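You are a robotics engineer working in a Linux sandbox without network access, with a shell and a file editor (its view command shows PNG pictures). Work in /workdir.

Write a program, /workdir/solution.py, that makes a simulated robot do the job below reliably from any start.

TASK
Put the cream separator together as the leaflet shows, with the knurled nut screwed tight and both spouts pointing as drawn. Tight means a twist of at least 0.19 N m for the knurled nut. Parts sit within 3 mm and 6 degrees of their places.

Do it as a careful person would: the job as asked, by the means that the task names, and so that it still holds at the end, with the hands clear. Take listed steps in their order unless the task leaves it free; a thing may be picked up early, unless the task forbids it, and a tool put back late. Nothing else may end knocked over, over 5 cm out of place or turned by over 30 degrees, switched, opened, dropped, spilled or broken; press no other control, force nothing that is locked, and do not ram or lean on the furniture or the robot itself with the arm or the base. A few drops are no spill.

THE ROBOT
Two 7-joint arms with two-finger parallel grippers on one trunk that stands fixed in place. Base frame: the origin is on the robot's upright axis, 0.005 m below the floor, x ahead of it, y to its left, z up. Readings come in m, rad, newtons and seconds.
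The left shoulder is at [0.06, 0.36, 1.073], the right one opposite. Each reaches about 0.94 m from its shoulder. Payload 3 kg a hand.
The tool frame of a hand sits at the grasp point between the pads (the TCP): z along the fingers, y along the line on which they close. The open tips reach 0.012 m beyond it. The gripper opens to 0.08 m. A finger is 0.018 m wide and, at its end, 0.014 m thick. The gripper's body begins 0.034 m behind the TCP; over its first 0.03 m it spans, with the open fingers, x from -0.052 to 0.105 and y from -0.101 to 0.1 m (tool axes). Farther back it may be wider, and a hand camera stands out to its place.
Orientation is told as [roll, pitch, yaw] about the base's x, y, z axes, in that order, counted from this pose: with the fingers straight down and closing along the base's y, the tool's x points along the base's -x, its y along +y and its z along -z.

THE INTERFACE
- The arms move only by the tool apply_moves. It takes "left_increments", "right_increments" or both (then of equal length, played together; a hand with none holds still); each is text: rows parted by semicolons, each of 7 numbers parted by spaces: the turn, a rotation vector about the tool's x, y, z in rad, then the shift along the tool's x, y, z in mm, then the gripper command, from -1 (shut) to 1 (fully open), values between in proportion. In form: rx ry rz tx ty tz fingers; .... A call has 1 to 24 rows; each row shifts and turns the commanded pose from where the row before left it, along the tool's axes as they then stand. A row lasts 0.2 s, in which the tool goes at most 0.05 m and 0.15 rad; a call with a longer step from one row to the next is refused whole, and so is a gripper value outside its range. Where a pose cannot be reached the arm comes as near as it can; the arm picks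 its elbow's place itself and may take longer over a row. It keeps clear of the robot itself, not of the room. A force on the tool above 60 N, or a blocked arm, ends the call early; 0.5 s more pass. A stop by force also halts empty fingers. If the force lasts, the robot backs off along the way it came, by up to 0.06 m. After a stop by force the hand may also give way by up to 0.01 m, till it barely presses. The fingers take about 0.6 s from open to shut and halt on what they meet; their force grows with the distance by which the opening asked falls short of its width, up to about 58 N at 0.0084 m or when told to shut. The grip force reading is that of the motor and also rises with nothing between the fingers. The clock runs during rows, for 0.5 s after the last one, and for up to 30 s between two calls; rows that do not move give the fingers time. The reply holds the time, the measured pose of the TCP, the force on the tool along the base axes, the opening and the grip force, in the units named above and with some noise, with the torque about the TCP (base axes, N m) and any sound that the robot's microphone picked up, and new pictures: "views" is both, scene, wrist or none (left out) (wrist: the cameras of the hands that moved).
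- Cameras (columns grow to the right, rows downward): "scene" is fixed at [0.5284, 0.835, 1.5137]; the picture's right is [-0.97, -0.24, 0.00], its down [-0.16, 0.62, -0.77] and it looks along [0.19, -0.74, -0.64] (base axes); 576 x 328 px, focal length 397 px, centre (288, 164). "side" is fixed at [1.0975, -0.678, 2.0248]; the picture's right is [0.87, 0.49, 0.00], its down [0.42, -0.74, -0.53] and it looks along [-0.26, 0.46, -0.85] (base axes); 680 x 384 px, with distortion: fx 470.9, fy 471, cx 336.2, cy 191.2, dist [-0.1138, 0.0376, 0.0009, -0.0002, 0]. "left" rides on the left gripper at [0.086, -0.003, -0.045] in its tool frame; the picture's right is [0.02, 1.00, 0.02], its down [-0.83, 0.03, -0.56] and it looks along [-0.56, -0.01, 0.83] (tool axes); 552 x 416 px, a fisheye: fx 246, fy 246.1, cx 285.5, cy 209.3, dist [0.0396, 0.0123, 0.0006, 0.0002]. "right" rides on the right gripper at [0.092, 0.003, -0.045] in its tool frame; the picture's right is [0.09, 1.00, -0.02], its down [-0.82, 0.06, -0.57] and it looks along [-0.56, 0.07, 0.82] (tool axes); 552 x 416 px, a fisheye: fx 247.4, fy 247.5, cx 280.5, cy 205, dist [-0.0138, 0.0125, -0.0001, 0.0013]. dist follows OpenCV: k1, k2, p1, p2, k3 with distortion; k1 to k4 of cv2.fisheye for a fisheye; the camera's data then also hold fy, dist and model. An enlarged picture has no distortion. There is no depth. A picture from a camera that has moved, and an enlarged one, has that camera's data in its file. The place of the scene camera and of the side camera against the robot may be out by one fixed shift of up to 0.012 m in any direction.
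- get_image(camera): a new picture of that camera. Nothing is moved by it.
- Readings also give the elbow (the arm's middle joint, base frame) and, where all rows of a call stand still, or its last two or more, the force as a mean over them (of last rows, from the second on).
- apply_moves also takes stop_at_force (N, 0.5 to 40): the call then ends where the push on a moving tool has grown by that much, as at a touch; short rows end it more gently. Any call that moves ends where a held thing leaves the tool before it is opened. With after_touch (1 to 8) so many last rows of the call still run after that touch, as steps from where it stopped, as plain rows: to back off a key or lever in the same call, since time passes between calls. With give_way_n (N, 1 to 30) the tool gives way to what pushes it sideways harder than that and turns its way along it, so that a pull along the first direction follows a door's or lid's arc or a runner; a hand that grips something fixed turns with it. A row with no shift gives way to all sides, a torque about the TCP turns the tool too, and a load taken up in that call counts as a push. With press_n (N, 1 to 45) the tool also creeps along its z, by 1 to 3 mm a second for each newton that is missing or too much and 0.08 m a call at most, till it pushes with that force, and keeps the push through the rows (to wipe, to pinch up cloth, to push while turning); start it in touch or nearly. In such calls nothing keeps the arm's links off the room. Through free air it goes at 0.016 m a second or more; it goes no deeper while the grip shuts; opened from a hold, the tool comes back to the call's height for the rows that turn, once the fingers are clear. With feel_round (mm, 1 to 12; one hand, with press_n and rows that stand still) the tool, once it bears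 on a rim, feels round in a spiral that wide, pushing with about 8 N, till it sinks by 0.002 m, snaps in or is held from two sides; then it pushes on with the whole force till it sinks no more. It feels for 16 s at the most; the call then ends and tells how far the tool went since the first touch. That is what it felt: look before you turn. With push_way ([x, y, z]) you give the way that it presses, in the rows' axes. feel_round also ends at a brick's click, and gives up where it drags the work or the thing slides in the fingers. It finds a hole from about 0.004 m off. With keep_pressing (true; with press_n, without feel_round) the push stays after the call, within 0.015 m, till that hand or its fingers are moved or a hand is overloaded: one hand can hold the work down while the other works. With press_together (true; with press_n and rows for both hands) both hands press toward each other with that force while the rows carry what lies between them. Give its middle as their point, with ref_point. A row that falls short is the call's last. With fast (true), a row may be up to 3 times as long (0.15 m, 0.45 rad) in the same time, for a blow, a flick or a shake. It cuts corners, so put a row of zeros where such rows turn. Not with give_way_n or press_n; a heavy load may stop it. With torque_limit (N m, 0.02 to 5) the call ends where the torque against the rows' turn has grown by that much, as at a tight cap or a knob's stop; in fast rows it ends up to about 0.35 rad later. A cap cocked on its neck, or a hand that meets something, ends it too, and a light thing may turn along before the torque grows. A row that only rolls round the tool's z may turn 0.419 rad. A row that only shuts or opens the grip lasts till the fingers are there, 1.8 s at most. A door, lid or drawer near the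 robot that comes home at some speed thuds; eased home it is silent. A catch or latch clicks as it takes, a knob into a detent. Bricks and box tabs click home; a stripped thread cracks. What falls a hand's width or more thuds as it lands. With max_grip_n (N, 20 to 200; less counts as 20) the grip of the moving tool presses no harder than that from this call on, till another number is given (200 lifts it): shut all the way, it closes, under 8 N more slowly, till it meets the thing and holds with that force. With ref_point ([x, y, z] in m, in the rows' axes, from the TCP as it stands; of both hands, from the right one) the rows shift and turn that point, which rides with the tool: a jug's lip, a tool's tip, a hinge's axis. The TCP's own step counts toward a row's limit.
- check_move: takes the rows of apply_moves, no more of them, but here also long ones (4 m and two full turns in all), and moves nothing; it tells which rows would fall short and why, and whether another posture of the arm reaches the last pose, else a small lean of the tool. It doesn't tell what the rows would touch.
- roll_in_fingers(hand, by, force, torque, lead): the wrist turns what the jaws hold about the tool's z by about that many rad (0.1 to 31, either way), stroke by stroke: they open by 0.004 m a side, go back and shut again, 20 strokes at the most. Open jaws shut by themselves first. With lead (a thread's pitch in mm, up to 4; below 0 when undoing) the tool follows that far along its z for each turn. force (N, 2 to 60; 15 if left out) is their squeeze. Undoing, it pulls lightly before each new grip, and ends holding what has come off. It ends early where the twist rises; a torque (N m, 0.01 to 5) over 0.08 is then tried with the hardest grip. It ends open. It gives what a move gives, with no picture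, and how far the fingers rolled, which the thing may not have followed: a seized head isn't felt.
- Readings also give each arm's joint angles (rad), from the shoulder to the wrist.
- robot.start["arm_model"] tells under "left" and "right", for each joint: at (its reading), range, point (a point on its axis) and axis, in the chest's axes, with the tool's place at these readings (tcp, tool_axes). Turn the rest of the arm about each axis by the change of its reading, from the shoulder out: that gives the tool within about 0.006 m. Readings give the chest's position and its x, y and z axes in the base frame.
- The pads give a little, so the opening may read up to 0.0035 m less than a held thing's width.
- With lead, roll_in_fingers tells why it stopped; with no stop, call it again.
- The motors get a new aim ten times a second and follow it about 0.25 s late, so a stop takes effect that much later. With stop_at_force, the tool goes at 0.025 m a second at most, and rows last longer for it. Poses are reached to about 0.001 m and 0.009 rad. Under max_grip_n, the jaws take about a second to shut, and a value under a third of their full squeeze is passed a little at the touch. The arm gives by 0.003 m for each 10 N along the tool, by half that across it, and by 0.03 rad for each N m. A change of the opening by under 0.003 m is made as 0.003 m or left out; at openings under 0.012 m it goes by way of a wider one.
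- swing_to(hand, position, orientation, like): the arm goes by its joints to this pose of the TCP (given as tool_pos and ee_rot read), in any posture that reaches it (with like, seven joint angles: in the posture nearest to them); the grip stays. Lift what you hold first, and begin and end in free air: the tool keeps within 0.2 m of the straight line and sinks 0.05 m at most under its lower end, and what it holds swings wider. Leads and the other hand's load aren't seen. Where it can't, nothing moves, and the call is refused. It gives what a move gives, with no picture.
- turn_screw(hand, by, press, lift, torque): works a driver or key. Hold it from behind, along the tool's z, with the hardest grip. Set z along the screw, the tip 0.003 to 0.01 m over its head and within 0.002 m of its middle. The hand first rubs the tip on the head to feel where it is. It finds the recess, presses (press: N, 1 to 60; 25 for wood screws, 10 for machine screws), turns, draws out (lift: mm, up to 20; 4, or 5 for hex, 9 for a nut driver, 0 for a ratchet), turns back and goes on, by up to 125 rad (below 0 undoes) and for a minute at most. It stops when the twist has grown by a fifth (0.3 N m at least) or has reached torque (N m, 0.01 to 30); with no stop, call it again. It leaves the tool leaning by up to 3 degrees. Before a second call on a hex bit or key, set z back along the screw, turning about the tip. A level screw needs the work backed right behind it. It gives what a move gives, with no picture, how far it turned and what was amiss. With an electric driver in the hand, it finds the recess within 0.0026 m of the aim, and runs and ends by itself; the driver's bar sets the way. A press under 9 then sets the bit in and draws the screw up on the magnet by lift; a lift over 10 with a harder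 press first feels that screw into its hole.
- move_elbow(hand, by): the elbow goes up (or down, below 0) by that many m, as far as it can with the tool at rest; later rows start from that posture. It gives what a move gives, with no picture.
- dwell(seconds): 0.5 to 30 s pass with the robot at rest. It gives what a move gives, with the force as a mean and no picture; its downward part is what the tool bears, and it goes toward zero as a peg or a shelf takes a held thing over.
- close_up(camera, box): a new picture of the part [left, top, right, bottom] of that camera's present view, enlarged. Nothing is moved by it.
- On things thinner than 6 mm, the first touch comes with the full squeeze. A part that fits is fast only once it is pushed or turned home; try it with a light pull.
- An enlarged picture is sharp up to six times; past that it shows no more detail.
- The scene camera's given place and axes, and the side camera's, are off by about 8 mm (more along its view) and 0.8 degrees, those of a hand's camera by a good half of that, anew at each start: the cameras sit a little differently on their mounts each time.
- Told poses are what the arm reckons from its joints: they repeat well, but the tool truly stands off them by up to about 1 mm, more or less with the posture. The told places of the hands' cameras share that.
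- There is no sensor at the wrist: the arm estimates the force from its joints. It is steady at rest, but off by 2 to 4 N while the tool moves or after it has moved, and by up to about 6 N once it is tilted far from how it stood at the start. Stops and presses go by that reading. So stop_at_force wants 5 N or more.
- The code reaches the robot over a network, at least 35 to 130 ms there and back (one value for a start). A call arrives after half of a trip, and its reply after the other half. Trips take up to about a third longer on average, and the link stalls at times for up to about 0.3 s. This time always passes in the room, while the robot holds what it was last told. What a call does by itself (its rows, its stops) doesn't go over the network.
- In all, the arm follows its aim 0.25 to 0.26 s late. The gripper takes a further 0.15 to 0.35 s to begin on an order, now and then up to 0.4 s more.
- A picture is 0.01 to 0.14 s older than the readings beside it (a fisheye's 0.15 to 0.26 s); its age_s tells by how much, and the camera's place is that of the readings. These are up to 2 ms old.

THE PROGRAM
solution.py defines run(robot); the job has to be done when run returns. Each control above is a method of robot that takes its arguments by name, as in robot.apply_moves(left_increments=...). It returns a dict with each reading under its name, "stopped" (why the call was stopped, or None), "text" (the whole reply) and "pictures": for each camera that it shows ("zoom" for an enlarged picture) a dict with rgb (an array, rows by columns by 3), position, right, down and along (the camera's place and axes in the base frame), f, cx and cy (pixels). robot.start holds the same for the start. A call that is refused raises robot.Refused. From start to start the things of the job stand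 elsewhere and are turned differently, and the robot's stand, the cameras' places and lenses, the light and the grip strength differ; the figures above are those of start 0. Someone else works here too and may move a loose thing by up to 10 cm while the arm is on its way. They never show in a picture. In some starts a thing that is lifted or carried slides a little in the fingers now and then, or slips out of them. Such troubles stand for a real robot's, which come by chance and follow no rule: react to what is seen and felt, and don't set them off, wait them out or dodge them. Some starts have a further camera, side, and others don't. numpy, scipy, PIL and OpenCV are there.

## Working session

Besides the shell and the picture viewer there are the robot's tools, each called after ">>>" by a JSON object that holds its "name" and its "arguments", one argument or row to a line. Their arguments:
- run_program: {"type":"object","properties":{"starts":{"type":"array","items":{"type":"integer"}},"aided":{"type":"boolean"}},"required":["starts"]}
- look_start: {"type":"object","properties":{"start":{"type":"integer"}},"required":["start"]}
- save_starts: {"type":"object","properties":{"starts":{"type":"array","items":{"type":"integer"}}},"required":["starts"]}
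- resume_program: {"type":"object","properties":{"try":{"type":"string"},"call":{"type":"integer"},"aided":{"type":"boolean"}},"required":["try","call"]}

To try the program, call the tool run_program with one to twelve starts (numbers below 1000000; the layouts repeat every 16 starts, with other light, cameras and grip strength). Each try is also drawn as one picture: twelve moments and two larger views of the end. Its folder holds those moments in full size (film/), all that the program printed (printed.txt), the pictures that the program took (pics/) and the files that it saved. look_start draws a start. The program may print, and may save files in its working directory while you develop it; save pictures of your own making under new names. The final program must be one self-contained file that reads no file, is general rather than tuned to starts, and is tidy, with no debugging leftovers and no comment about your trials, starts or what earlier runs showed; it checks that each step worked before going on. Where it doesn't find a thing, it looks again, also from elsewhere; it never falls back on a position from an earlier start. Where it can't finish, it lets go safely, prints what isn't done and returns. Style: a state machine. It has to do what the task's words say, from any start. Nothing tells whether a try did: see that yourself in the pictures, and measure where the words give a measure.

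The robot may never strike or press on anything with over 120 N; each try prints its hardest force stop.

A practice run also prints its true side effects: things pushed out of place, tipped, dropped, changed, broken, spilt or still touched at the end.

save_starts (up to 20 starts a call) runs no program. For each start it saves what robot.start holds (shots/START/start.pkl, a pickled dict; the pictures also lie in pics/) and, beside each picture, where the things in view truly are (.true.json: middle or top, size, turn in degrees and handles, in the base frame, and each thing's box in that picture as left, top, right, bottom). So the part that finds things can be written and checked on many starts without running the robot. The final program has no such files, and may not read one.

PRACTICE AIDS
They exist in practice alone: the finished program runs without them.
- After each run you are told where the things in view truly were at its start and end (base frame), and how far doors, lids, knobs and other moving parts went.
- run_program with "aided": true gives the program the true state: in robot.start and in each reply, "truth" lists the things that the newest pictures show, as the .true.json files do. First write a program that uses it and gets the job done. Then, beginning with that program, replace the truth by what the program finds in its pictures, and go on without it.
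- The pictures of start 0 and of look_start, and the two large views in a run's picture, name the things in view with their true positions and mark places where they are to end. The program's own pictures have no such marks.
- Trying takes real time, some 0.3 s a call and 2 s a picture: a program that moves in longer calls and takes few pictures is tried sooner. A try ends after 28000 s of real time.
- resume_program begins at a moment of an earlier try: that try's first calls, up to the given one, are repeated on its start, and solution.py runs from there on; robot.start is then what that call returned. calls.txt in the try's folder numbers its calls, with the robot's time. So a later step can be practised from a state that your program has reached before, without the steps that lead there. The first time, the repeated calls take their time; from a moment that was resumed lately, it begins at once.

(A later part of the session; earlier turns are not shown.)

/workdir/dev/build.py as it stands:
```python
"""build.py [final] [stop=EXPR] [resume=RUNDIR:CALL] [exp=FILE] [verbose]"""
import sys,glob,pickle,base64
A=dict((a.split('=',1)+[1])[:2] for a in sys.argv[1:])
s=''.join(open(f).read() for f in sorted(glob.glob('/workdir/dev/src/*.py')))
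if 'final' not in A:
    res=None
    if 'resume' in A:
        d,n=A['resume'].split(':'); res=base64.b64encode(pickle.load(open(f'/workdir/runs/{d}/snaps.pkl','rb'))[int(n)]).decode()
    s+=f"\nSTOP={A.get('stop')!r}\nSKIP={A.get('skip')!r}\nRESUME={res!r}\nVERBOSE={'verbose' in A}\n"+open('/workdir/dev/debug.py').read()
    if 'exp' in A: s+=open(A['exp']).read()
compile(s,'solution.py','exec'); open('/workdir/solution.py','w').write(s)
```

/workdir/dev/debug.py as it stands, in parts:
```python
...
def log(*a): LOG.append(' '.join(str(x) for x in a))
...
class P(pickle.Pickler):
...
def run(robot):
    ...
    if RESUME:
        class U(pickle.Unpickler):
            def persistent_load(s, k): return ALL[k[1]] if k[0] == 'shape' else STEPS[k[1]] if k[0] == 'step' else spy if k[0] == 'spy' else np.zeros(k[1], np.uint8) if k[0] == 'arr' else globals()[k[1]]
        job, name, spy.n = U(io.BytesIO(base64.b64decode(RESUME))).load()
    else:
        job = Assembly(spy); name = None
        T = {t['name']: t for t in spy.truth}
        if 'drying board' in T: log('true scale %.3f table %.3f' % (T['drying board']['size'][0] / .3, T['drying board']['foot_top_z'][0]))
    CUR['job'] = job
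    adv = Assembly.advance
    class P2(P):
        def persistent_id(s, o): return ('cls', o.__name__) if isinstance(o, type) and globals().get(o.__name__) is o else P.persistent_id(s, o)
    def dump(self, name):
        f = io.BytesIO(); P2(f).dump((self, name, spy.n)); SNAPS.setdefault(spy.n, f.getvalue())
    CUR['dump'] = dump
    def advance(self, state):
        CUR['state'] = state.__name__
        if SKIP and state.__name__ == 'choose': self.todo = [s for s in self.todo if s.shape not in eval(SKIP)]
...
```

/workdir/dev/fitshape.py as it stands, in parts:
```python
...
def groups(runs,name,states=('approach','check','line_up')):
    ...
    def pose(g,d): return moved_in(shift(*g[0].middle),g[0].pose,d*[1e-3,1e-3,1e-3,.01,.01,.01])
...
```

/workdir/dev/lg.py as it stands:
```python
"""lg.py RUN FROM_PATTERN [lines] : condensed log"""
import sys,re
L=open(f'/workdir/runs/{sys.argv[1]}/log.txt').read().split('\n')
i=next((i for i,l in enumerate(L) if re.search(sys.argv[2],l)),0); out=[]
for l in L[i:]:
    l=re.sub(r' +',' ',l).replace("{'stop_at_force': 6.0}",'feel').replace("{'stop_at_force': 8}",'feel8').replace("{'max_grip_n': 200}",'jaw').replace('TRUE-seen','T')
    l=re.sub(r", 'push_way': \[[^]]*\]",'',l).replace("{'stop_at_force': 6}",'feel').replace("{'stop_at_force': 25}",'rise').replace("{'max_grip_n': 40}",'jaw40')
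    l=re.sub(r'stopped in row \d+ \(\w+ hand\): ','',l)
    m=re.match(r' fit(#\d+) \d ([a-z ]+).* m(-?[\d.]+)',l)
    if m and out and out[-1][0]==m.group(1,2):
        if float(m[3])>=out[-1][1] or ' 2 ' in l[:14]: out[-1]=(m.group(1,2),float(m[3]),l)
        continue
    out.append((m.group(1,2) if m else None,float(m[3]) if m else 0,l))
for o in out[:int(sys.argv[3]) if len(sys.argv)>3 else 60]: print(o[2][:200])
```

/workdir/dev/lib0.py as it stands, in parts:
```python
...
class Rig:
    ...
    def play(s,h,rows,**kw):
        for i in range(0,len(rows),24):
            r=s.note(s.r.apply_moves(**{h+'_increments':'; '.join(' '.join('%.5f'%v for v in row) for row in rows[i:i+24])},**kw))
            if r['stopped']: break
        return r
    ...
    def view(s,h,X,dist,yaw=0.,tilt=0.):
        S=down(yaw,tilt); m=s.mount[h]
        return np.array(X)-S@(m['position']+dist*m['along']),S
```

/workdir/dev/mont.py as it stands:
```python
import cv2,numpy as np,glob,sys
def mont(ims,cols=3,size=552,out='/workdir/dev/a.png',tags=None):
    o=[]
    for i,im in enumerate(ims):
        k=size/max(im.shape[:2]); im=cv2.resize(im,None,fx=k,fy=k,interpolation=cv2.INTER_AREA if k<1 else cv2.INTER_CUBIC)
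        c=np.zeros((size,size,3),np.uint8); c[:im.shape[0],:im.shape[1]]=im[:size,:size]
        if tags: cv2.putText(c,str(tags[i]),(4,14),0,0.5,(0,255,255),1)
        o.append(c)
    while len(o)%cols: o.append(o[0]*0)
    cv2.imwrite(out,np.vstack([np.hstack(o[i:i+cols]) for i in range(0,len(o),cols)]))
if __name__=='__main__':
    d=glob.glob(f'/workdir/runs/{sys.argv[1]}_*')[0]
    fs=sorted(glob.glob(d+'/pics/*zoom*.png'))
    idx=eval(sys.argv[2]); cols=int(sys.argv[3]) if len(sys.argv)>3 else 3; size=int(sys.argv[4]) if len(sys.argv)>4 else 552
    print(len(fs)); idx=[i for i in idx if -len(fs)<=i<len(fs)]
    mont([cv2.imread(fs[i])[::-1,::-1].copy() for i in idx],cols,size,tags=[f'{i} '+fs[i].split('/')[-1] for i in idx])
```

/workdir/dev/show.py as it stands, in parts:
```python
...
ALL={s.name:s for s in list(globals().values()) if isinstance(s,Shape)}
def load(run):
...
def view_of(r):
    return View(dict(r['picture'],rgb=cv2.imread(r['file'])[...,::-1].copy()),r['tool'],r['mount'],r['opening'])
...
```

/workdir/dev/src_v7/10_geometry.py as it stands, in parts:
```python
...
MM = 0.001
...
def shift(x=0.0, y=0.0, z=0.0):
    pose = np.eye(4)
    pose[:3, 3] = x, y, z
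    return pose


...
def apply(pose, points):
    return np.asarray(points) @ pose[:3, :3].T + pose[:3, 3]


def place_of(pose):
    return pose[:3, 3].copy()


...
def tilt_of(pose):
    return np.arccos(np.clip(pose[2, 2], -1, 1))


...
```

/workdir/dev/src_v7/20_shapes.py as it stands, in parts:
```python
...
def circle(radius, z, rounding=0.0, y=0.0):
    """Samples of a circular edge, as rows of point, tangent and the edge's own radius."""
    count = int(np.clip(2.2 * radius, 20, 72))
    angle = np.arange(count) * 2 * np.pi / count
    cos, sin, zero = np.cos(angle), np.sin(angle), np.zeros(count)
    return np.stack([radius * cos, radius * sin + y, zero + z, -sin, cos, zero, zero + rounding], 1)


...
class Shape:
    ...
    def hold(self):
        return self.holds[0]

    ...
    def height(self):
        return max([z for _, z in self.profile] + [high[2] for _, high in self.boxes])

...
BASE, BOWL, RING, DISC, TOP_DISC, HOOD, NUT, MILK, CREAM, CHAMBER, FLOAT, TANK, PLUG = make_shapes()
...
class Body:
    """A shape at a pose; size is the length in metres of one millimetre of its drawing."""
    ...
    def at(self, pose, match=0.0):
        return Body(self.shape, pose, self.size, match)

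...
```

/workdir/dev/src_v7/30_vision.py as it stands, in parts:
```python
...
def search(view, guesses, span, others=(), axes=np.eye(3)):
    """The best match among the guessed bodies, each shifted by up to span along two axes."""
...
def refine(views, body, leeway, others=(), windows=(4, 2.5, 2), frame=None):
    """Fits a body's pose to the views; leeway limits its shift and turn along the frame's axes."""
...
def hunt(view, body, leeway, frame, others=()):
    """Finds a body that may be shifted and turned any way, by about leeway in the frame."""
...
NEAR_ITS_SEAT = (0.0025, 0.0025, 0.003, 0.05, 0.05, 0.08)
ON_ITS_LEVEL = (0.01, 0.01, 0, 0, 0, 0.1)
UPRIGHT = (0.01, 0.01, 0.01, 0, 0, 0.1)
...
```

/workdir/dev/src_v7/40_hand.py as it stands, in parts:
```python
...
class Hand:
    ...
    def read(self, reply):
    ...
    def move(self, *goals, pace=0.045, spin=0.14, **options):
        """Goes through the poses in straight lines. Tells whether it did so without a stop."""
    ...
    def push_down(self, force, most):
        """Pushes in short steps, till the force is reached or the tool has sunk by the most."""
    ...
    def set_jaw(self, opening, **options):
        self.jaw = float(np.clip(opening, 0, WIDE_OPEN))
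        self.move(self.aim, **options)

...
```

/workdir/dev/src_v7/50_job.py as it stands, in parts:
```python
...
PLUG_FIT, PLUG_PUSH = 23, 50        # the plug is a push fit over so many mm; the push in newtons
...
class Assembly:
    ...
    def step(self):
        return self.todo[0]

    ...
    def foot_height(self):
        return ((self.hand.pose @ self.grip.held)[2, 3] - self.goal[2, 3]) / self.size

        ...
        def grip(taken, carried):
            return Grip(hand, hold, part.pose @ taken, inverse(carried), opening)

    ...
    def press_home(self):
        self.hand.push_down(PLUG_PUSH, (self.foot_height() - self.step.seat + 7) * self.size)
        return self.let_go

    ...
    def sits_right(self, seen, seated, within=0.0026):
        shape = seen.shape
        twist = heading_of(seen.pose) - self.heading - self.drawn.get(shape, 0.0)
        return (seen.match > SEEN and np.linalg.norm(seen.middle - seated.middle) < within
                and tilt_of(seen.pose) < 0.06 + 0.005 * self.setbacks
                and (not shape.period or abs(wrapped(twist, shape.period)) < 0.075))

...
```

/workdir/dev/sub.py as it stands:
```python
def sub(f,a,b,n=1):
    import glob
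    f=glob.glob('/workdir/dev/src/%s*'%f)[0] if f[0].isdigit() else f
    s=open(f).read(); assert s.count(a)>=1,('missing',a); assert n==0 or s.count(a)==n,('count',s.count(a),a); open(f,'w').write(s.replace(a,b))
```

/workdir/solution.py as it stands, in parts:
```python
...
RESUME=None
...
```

View /workdir/dev/a.png

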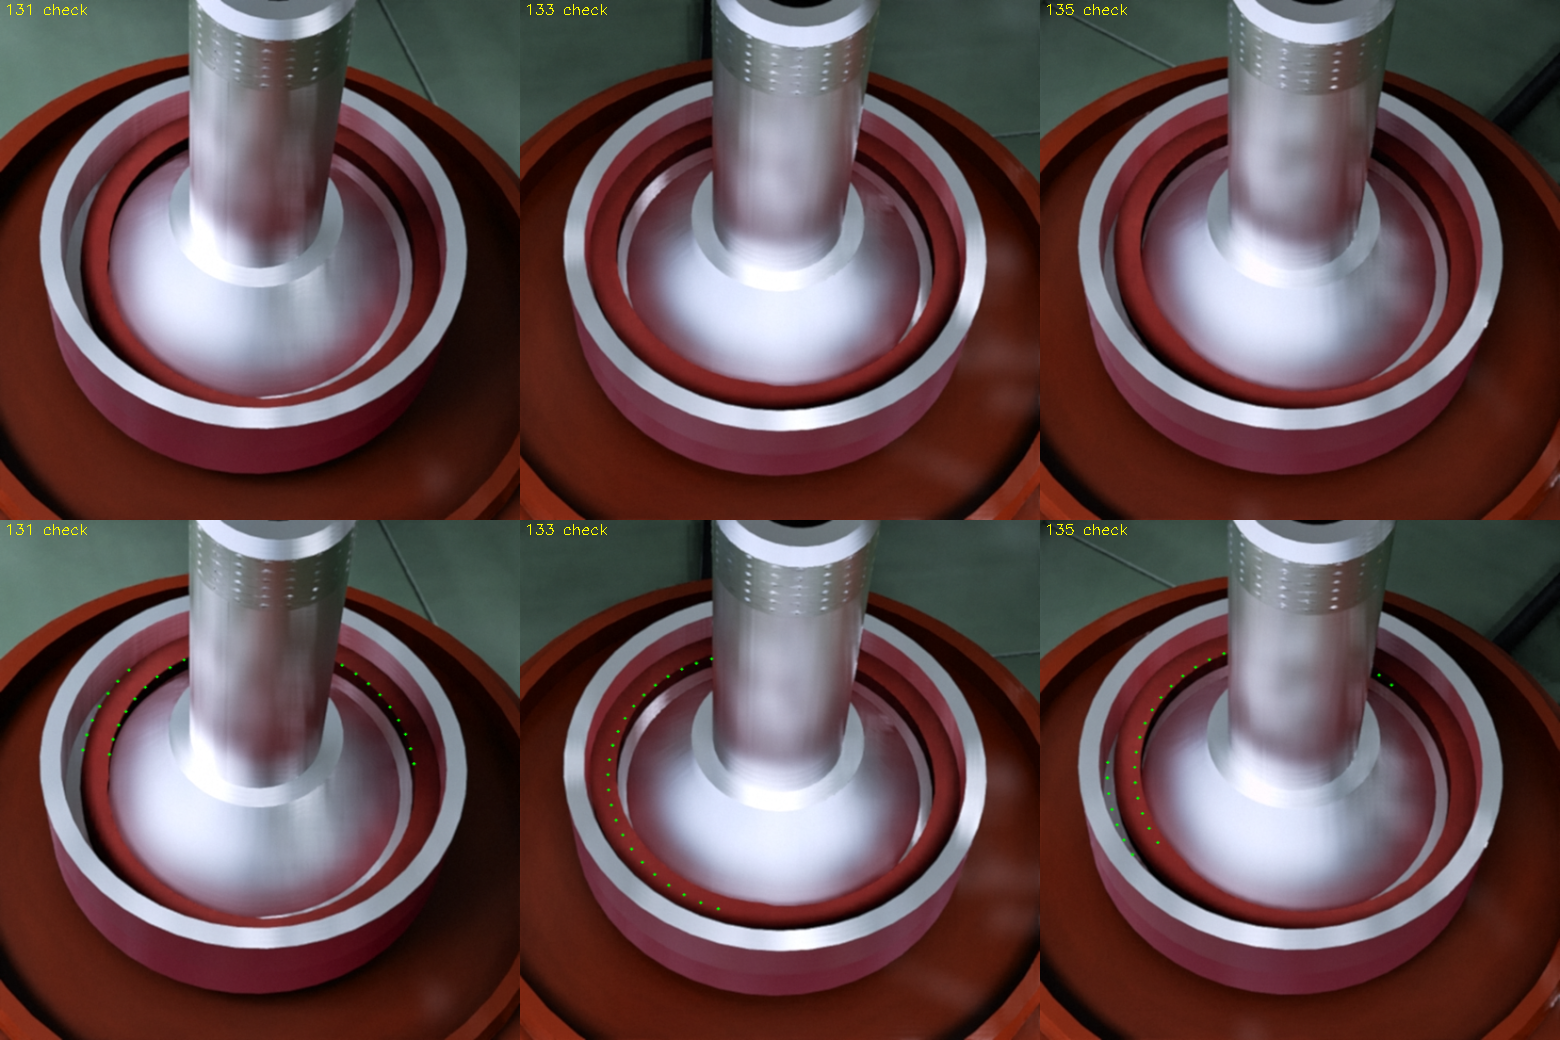

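```bash
cd /workdir/dev; cat > t14.py <<'E'
import sys,glob
import show
from show import *
np.set_printoptions(suppress=True,precision=1,linewidth=200)
runs=[os.path.basename(d) for p in ('047','051','052') for d in sorted(glob.glob(f'/workdir/runs/{p}_*')) if os.path.exists(d+'/views.pkl')]
def variant(edges):
    RING.edges=edges; RING.__dict__.pop('samples',None)
sq=list(RING.edges)
Vs={'sq':sq,'t27.2/1.9':[circle(27.2,1.8,1.9)],'t27.2/2.2':[circle(27.2,1.8,2.2)],'t27/2':[circle(27,1.8,2)],'t27.5/2':[circle(27.5,1.8,2)],'t26.6/2':[circle(26.6,1.8,2)]}
res={k:{'approach':[], 'check':[]} for k in Vs}
for run in runs:
    V=load(run); done=set()
    for r in V:
        if r['part'] and r['part'][0]=='rubber ring' and r['state'] in('approach','check') and 'file' in r and r['state'] not in done:
            done.add(r['state'])
            t=[t for t in r['truth'] if t['name']=='rubber ring']
            if not t: continue
            v=view_of(r); b=Body(RING,r['part'][1],r['size']); built=[Body(ALL[n],p,r['size']) for n,p in r['built']]
            for k,e in Vs.items():
                variant(e)
                if r['state']=='approach': s=refine([v],search(v,[b],0.01),UPRIGHT)
                else: s=hunt(v,b,NEAR_ITS_SEAT,shift(*b.middle),built)
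                res[k][r['state']].append([s.match*100,*(np.array(t[0]['centre'])-s.middle)*1e3,np.degrees(tilt_of(s.pose)),np.linalg.norm(s.middle-b.middle)*1e3])
for k in Vs:
    for st in res[k]:
        a=np.array(res[k][st]); print(k,st,len(a),'mean',a.mean(0),'sd',a.std(0),'max',abs(a).max(0)[1:],'min m',a[:,0].min().round())
E
time python3 t14.py
```

```text
sq approach 20 mean [78.2  0.3  0.  -0.5  0.   0.7] sd [3.5 0.5 0.5 0.5 0.  0.3] max [1.4 1.1 1.3 0.  1.3] min m 73.0
sq check 20 mean [72.9 -1.7 -5.4 -3.3  2.1  2.3] sd [ 9.1  5.8 21.9 17.3  2.5  1.6] max [ 26.6 100.9  78.7  12.7   7.9] min m 40.0
t27.2/1.9 approach 20 mean [ 0.  11.6 11.4 -0.3  0.  16.2] sd [0.  0.6 0.6 0.6 0.  0.1] max [12.8 12.7  1.2  0.  16.3] min m 0.0
t27.2/1.9 check 20 mean [ 0.  -1.  -4.8 -4.4  0.   0. ] sd [ 0.   4.4 22.1 17.8  0.   0. ] max [ 19.5 101.   82.1   0.    0. ] min m 0.0
t27.2/2.2 approach 20 mean [69.9  0.1 -0.  -1.4  0.   1.8] sd [7.4 0.6 0.5 1.5 0.  0.6] max [1.7 1.1 3.1 0.  2.7] min m 49.0
t27.2/2.2 check 20 mean [71.  -0.8 -5.  -6.   2.6  2.4] sd [10.   2.9 21.1 19.6  1.3  2.3] max [13.1 97.  91.3  6.4 11.9] min m 42.0
t27/2 approach 20 mean [60.2  0.  -0.3 -0.6  0.   1.5] sd [9.1 1.  0.6 1.5 0.  0.6] max [2.  1.3 3.2 0.  2.7] min m 49.0
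t27/2 check 20 mean [79.4 -0.9 -4.8 -6.1  2.4  2.5] sd [ 6.4  4.7 20.8 19.4  2.3  2. ] max [20.6 95.4 90.5 11.8 10.2] min m 65.0
t27.5/2 approach 20 mean [79.5 -0.1 -0.3 -1.1  0.   1.2] sd [6.8 0.5 0.6 0.6 0.  0.4] max [1.  1.3 2.2 0.  1.8] min m 59.0
t27.5/2 check 20 mean [58.9 -1.3 -5.3 -5.6  2.5  2.6] sd [18.3  4.2 21.7 19.6  2.   1.7] max [18.6 99.7 90.7  8.9  8.7] min m 23.0
t26.6/2 approach 20 mean [55.8 -0.1 -0.4  0.7  0.   1.4] sd [4.5 0.8 0.6 0.8 0.  0.5] max [2.6 1.6 2.2 0.  2.4] min m 44.0
t26.6/2 check 20 mean [76.5 -0.9 -4.7 -4.8  1.7  2.1] sd [13.4  4.5 22.2 17.5  1.2  1.5] max [ 20.1 101.3  80.5   5.7   6.5] min m 25.0
real	0m18.354s
user	0m17.884s
sys	0m0.324s
```

```bash
cd /workdir/dev; python3 - <<'E'
s=open('t14.py').read()
s=s.replace("RING.edges=edges; RING.__dict__.pop('samples',None)","RING.edges=edges; RING.__dict__.pop('samples',None); RING.__dict__.pop('section',None); RING.profile=[(25, 0), (29.4, 0), (29.4, 3.6), (25, 3.6)] if len(edges)>2 else [(25,1.8),(27.2,0),(29.4,1.8),(27.2,3.6)]")
s=s.replace("'t26.6/2':[circle(26.6,1.8,2)]","'t27.2/2':[circle(27.2,1.8,2)],'t27.1/2.1':[circle(27.1,1.8,2.1)]")
s=s.replace("a=np.array(res[k][st]);","a=np.array(res[k][st]); a=a[np.linalg.norm(np.array(res['t27/2'][st])[:,1:4],axis=1)<8];")
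open('t14.py','w').write(s)
E
python3 t14.py
```

```text
sq approach 20 mean [78.2  0.3  0.  -0.5  0.   0.7] sd [3.5 0.5 0.5 0.5 0.  0.3] max [1.4 1.1 1.3 0.  1.3] min m 73.0
sq check 19 mean [74.6 -0.4 -0.3  0.6  1.6  2. ] sd [5.2 0.8 1.  1.3 0.6 1. ] max [2.1 2.1 3.5 3.1 5.2] min m 65.0
t27.2/1.9 approach 20 mean [61.3  0.2  0.  -2.2  0.   2. ] sd [5.9 0.5 0.6 0.6 0.  0.4] max [1.6 1.1 3.1 0.  2.6] min m 48.0
t27.2/1.9 check 19 mean [68.  -0.6 -0.6 -0.5  2.   2.1] sd [4.6 0.8 0.9 1.4 1.1 0.8] max [2.3 2.4 3.3 4.7 4. ] min m 58.0
t27.2/2.2 approach 20 mean [53.7  0.1 -0.1 -1.2  0.   1.1] sd [3.  0.4 0.6 0.8 0.  0.4] max [0.9 1.3 2.3 0.  1.8] min m 46.0
t27.2/2.2 check 19 mean [66.5 -0.3 -0.3 -0.6  2.6  1.9] sd [7.2 0.7 0.9 1.2 1.3 0.6] max [1.4 1.7 2.9 5.7 3. ] min m 56.0
t27/2 approach 20 mean [50.3  0.2  0.2 -1.7  0.   1.9] sd [11.3  0.8  0.6  1.3  0.   0.6] max [1.8 1.3 3.7 0.  2.9] min m 36.0
t27/2 check 19 mean [68.4 -0.2 -0.1 -1.6  2.5  2.4] sd [4.6 0.9 1.1 1.6 1.2 0.9] max [2.7 2.  4.8 4.9 4.2] min m 58.0
t27.5/2 approach 20 mean [66.1 -0.1 -0.4 -0.8  0.   1.2] sd [3.6 0.7 0.5 0.4 0.  0.3] max [1.4 1.4 1.6 0.  1.9] min m 60.0
t27.5/2 check 19 mean [70.5 -0.2 -0.9 -0.   2.   2.5] sd [9.4 1.7 0.9 2.1 1.  1.2] max [4.5 2.7 7.  4.3 6.5] min m 49.0
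t27.2/2 approach 20 mean [64.7  0.3 -0.  -2.1  0.   1.9] sd [3.7 0.5 0.6 0.5 0.  0.4] max [1.3 1.  2.9 0.  2.6] min m 58.0
t27.2/2 check 19 mean [71.  -0.4 -0.4 -0.9  2.   2. ] sd [4.3 0.7 0.9 1.2 0.9 0.7] max [1.7 2.1 3.5 3.5 3.1] min m 59.0
t27.1/2.1 approach 20 mean [55.8  0.2  0.  -1.6  0.   1.6] sd [7.3 0.6 0.5 0.9 0.  0.4] max [1.3 1.2 3.  0.  2.6] min m 41.0
t27.1/2.1 check 19 mean [67.8 -0.3 -0.  -1.2  2.6  2.3] sd [5.9 0.6 1.1 1.8 1.2 0.8] max [1.  2.  4.5 5.2 4. ] min m 57.0
```

```bash
cd /workdir/dev; python3 - <<'E'
from sub import sub
sub('30','''def best_of(bodies, least):''','''def on_level(view, body, level):
    """The body moved along the line of sight till its foot is at that height."""
    sight = body.middle - place_of(view.eye)
    return body.at(shift(*sight * (level - body.pose[2, 3]) / sight[2]) @ body.pose, body.match)


def best_of(bodies, least):''')
sub('50','''            sight = seen.middle - place_of(views[-1].eye)
            seen.pose[:3, 3] += sight * (level - seen.pose[2, 3]) / sight[2]
            seen = refine(views, seen, ON_ITS_LEVEL, others, (2.5, 2))
''','''            seen = refine(views, on_level(views[-1], seen, level), ON_ITS_LEVEL, others, (2.5, 2))
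''')
sub('50','''            if seen and self.sits_right(seen, seated, 0.0018):
''','''            seen = seen and on_level(views[-1], seen, max(seen.pose[2, 3], seated.pose[2, 3]))
            if seen and self.sits_right(seen, seated, 0.0018):
''')
sub('50','''    def press_home(self):
        self.hand.push_down(PLUG_PUSH, (self.foot_height() - self.step.seat + 7) * self.size)
''','''    def press_home(self):
        """Pushes the plug in, then centres the stack by it, as each joint under it has some play."""
        hand = self.hand
        hand.push_down(PLUG_PUSH, (self.foot_height() - self.step.seat + 7) * self.size)
        self.goal[:2, 3] = hand.base.pose[:2, 3]
        hand.coax(place_of(self.grip.held), place_of(self.goal))
''')
sub('40','''    def rise(self, by):''','''    def coax(self, point, place):
        """Edges a point of the tool sideways till it is over the place, or till it is resisted."""
        for _ in range(8):
            miss = (place - apply(self.pose, point))[:2]
            if np.linalg.norm(miss) < 0.5 * MM or np.linalg.norm(self.force[:2]) > 10:
                break
            self.move(shift(*0.7 * miss) @ self.aim)

    def rise(self, by):''')
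E
grep -n "press_home" ../runs/052_start39/log.txt ../runs/052_start42/log.txt | cut -c1-100; python3 build.py resume=052_start39:$(grep "press_home" ../runs/052_start39/log.txt | head -1 | sed 's/@\([0-9]*\).*/\1/') verbose
```

```text
../runs/052_start39/log.txt:431:@441 t831 r1063 press_home tap plug right
../runs/052_start42/log.txt:441:@480 t984 r1170 press_home tap plug right
```

>>> {"name": "resume_program", "arguments": {
  "try": "052_start39",
  "call": 441,
  "aided": true
}}

```text
start 39: the program ran to its end; ended at 869 s after 40 calls; force stops 0; side effects: none; picture: runs/053_start39/film.png
truly, at the start (base frame, m): bowl bottom middle [0.856, -0.279, 0.773], turned -91.0 degrees; rubber ring middle [0.641, -0.308, 0.757]; cone disc middle [0.606, -0.215, 0.763], turned 157.0 degrees; cone disc middle [0.576, -0.282, 0.763], turned -141.0 degrees; cone disc middle [0.546, -0.35, 0.763], turned -33.0 degrees; cone disc middle [0.516, -0.417, 0.763], turned -132.0 degrees; top disc middle [0.671, -0.244, 0.77], turned -66.0 degrees; bowl hood middle [0.606, -0.052, 0.762], turned -117.0 degrees; milk spout middle [0.783, -0.438, 0.762], turned 112.0 degrees; cream spout middle [0.873, 0.263, 0.755], turned 84.0 degrees; float chamber middle [0.865, 0.061, 0.76], turned -121.0 degrees; float middle [0.669, -0.008, 0.752], turned -122.0 degrees; milk tank middle [0.699, 0.189, 0.775], turned -105.0 degrees; tap plug middle [0.57, -0.43, 0.787], turned -61.0 degrees; knurled nut middle [0.621, -0.386, 0.753], turned 113.0 degrees; drying board middle [0.593, -0.331, 0.755], turned -114.0 degrees
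truly, at the end (base frame, m): bowl bottom middle [0.734, -0.12, 0.844], turned -53.0 degrees; rubber ring middle [0.734, -0.119, 0.818]; cone disc middle [0.735, -0.119, 0.826], turned 155.0 degrees; cone disc middle [0.735, -0.119, 0.83], turned -115.0 degrees; cone disc middle [0.735, -0.119, 0.835], turned 5.0 degrees; cone disc middle [0.735, -0.119, 0.839], turned -115.0 degrees; top disc middle [0.735, -0.119, 0.849], turned -55.0 degrees; bowl hood middle [0.735, -0.12, 0.844], turned -134.0 degrees; milk spout middle [0.726, -0.086, 0.827], turned 104.0 degrees; cream spout middle [0.711, -0.144, 0.865], turned -132.0 degrees; float chamber middle [0.733, -0.12, 0.899], turned -151.0 degrees; float middle [0.733, -0.121, 0.904], turned 74.0 degrees; milk tank middle [0.733, -0.12, 0.954], turned -132.0 degrees; tap plug middle [0.734, -0.12, 0.96], turned -104.0 degrees; knurled nut middle [0.734, -0.12, 0.875], turned -53.0 degrees
done 15, real 130 s
```

```bash
cd /workdir/dev; d=$(ls ../runs | tail -1); python3 lg.py $d "press_home" 70 | cut -c1-110 | sed 's/Tz.*//' 
```

```text
@441 t0 r0 press_home tap plug right
 #442 {} [ 736.8 -116.3 1017.1] F [-0.4, -1.6, 3.4] 
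 #443 {} [ 736.8 -116.3 1017.1] F [-1.0, -1.9, 6.5] 
 #444 {} [ 736.8 -116.3 1017.1] F [-1.7, -2.2, 9.5] 
 #445 {} [ 736.8 -116.2 1017. ] F [-2.2, -2.4, 12.4] 
 #446 {} [ 736.9 -116. 1015.5] F [-2.2, -1.8, 13.9] 
 #447 {} [ 736.7 -116.2 1014.2] F [-0.2, 0.0, 13.8] 
 #448 {} [ 736.8 -116.1 1011.4] F [1.1, -0.6, 12.8] 
 #449 {} [ 736.7 -116.1 1011.4] F [0.5, -0.8, 15.1] 
 #450 {} [ 736.7 -116.1 1011.4] F [-0.2, -1.1, 18.2] 
 #451 {} [ 737.1 -115.8 1008.9] F [-2.5, -0.7, 17.9] 
 #452 {} [ 737.4 -116. 1007.2] F [-2.6, 0.2, 18.2] 
 #453 {} [ 737.2 -115.9 1005.5] F [-3.5, 0.5, 17.3] 
 #454 {} [ 737.2 -116. 1003.7] F [-4.1, 0.5, 18.1] 
 #455 {} [ 737.2 -116. 1003.4] F [-4.6, 0.3, 20.4] 
 #456 {} [ 737.2 -116. 1003.4] F [-5.5, -0.1, 23.5] 
 #457 {} [ 737.3 -115.8 1000. ] F [-1.7, 0.5, 16.8] 
 #458 {} [ 737.2 -116.2 996.6] F [-3.3, -1.3, 19.6] 
 #459 {} [ 737.2 -116.1 996.6] F [-4.1, -1.6, 22.1] 
 #460 {} [ 737.2 -116.1 996.6] F [-5.0, -2.0, 25.3] 
 #461 {} [ 737.2 -116.1 996.6] F [-5.8, -2.4, 28.4] 
 #462 {} [ 737.2 -116.1 996.6] F [-6.6, -2.8, 31.5] 
 #463 {} [ 737.2 -116.1 996.5] F [-7.5, -3.2, 34.6] 
 #464 {} [ 737.2 -116.1 996.5] F [-8.4, -3.6, 37.7] 
 #465 {} [ 737.2 -116.1 996.5] F [-9.3, -3.9, 40.8] 
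 #466 {} [ 737.3 -116.1 996.5] F [-10.2, -4.3, 44.0] 
 #467 {} [ 737.3 -116.1 996.5] F [-11.3, -4.8, 47.0] 
 #468 {} [ 737.3 -116.1 996.5] F [-12.4, -5.2, 50.2] 
 #469 {} [ 737.3 -116.1 996.5] F [-6.8, -2.6, 27.1] 
 #470 {} [ 737.3 -116.1 996.5] F [-3.2, -1.3, 14.6] 
 #471 {} [ 737.4 -116.2 996.6] F [-1.2, -0.5, 8.2] 
 #472 {} [ 737.4 -116.2 996.6] F [-0.1, -0.1, 5.0] 
 #473 {} [ 737.1 -116.4 996.6] F [0.2, 0.2, 2.3] 
 #474 {} [ 735.1 -118. 996.4] F [1.3, 0.1, 2.2] 
 #475 {} [ 734.6 -118.4 996.4] F [1.1, 0.0, 2.2] 
 #476 {} [ 734.3 -119. 996.5] F [1.0, 0.0, 2.3] 
@476 t858 r120 let_go tap plug right
 #477 jaw [ 733.6 -119.6 994.4] F [-0.2, -0.8, -2.1] 
 #478 rise [ 733.5 -119.9 1044.8] F [-1.9, -1.6, -0.1] 
@478 t861 r123 check tap plug right
 #479 {} [ 727.7 -149.1 1074.1] F [-2.0, -1.3, -1.4] 
 fit#480 1 tap plug [ 734.3 -118.7 920.7] h75.6 t0.1 m0.81 T [-0.4 -1.3 -1. ] yaw -104.0 tilt 0 z [0.92, 1.001
@480 t863 r126 choose right
@480 t863 r126 finish right
 #481 {} [ 417.6 -517.7 1172.7] F [0.2, -0.6, -0.2] 
```

```bash
cd /workdir/dev; python3 - <<'E'
import glob,re,os
import numpy as np
tot=0
for f in sorted(glob.glob('/workdir/runs/*/log.txt')):
    L=open(f).read().split('\n'); 
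    n=sum(' carry ' in l and l.startswith('@') for l in L); tot+=n
    st=None; pick=None
    for l in L:
        if l.startswith('@'): st=l
        m=re.search(r'\[ *(-?[\d.]+) +(-?[\d.]+) +(-?[\d.]+) *\] F',l)
        if m and 'max_grip' in l: pick=np.array(m.groups(),float)
        if 'left the tool' in l and m and pick is not None:
            print(f.split('/')[3],' '.join(st.split()[3:]),(np.array(m.groups(),float)-pick).round(),re.search(r' o [\d.]+ [\d.]+',l)[0],re.search(r'row \d+',l)[0])
print(tot/15)
E
```

```text
021_start7 take cream spout right [-0. -1. 29.]  o 0.0 35.1 row 4
032_start4 carry float chamber left [ -44. -141.  166.]  o 0.0 31.8 row 10
034_start16 carry cone disc right [ 42. 118.  93.]  o 0.0 27.3 row 8
047_start29 carry bowl bottom right [-11.  10. 111.]  o 0.0 4.9 row 3
047_start29 carry cone disc right [116. 130. 152.]  o 0.0378 0.0 row 10
047_start29 take milk spout left [ 0. -0. 31.]  o 0.0 35.4 row 7
047_start29 carry cream spout right [-39. 188. 139.]  o 0.0 35.5 row 13
047_start32 take rubber ring right [0. 0. 0.]  o 0.0 50.0 row 1
047_start32 take rubber ring right [0. 0. 5.]  o 0.0022 3.8 row 2
047_start36 carry milk spout right [ -4.  19. 107.]  o 0.0 37.4 row 4
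047_start37 carry milk tank left [ -72. -193.  161.]  o 0.0 41.8 row 11
047_start38 take rubber ring right [0. 0. 0.]  o 0.0022 1.9 row 1
052_start40 carry rubber ring right [ 10.  66. 119.]  o 0.0017 2.6 row 6
052_start42 carry float chamber left [ -6. -10. 131.]  o 0.0 27.9 row 3
30.466666666666665
```

```bash
cd /workdir/dev; cat > xdrop.py <<'E'

MOST_SETBACKS = 6
def experiment(job, spy):
    rng = np.random.default_rng(int(abs(spy.start['right_tool_pos'][0]) * 1e4))
    dropped = CUR.setdefault('dropped', set())
    if RESUME: dropped.add(job.todo[0])
    _move = Hand.move
    def move(self, *goals, **k):
        if CUR['state'] == 'carry' and job.step not in dropped and job.part.shape is job.step.shape and job.step.shape in DROPS and len(goals) > 3:
            dropped.add(job.step); n = int(rng.integers(1, max(2, min(9, len(goals) - 3))))
            _move(self, *goals[:n]); self.jaw = min(0.08, job.grip.hold.width * job.size + 0.002)
            _move(self, *goals[n:n + 2], max_grip_n=200); _move(self, self.aim, self.aim); self.set_jaw(0)
            log('PRINT DROP', job.step.shape.name, n, place_of(self.pose) * 1e3, self.opening)
            return False
        return _move(self, *goals, **k)
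    Hand.move = move
    state = getattr(job, CUR.get('name') or 'find_base')
    while state:
        if state == job.finish and job.todo:
            s = job.step.shape; print('FAIL', s.name, '@%d' % spy.n)
            if job.holding or s in (MILK, CREAM, CHAMBER, TANK, PLUG): return
            gone = {BOWL: (BOWL, RING, DISC, TOP_DISC, HOOD, NUT), DISC: (DISC, TOP_DISC), HOOD: (HOOD, NUT)}.get(s, (s,))
            job.todo = [t for t in job.todo if t.shape not in gone]; job.part, job.setbacks, job.failed_grips = None, 0, []
            state = job.choose
        state = job.advance(state)
DROPS = (BOWL, RING, DISC, TOP_DISC, HOOD, NUT, MILK, CREAM, CHAMBER, FLOAT, TANK, PLUG)
E
python3 - <<'E'
from sub import sub
sub('debug.py',"    CUR['job'] = job\n","    CUR['job'] = job; CUR['name'] = name\n")
E
python3 build.py exp=xdrop.py
```

```text
(no output)
```

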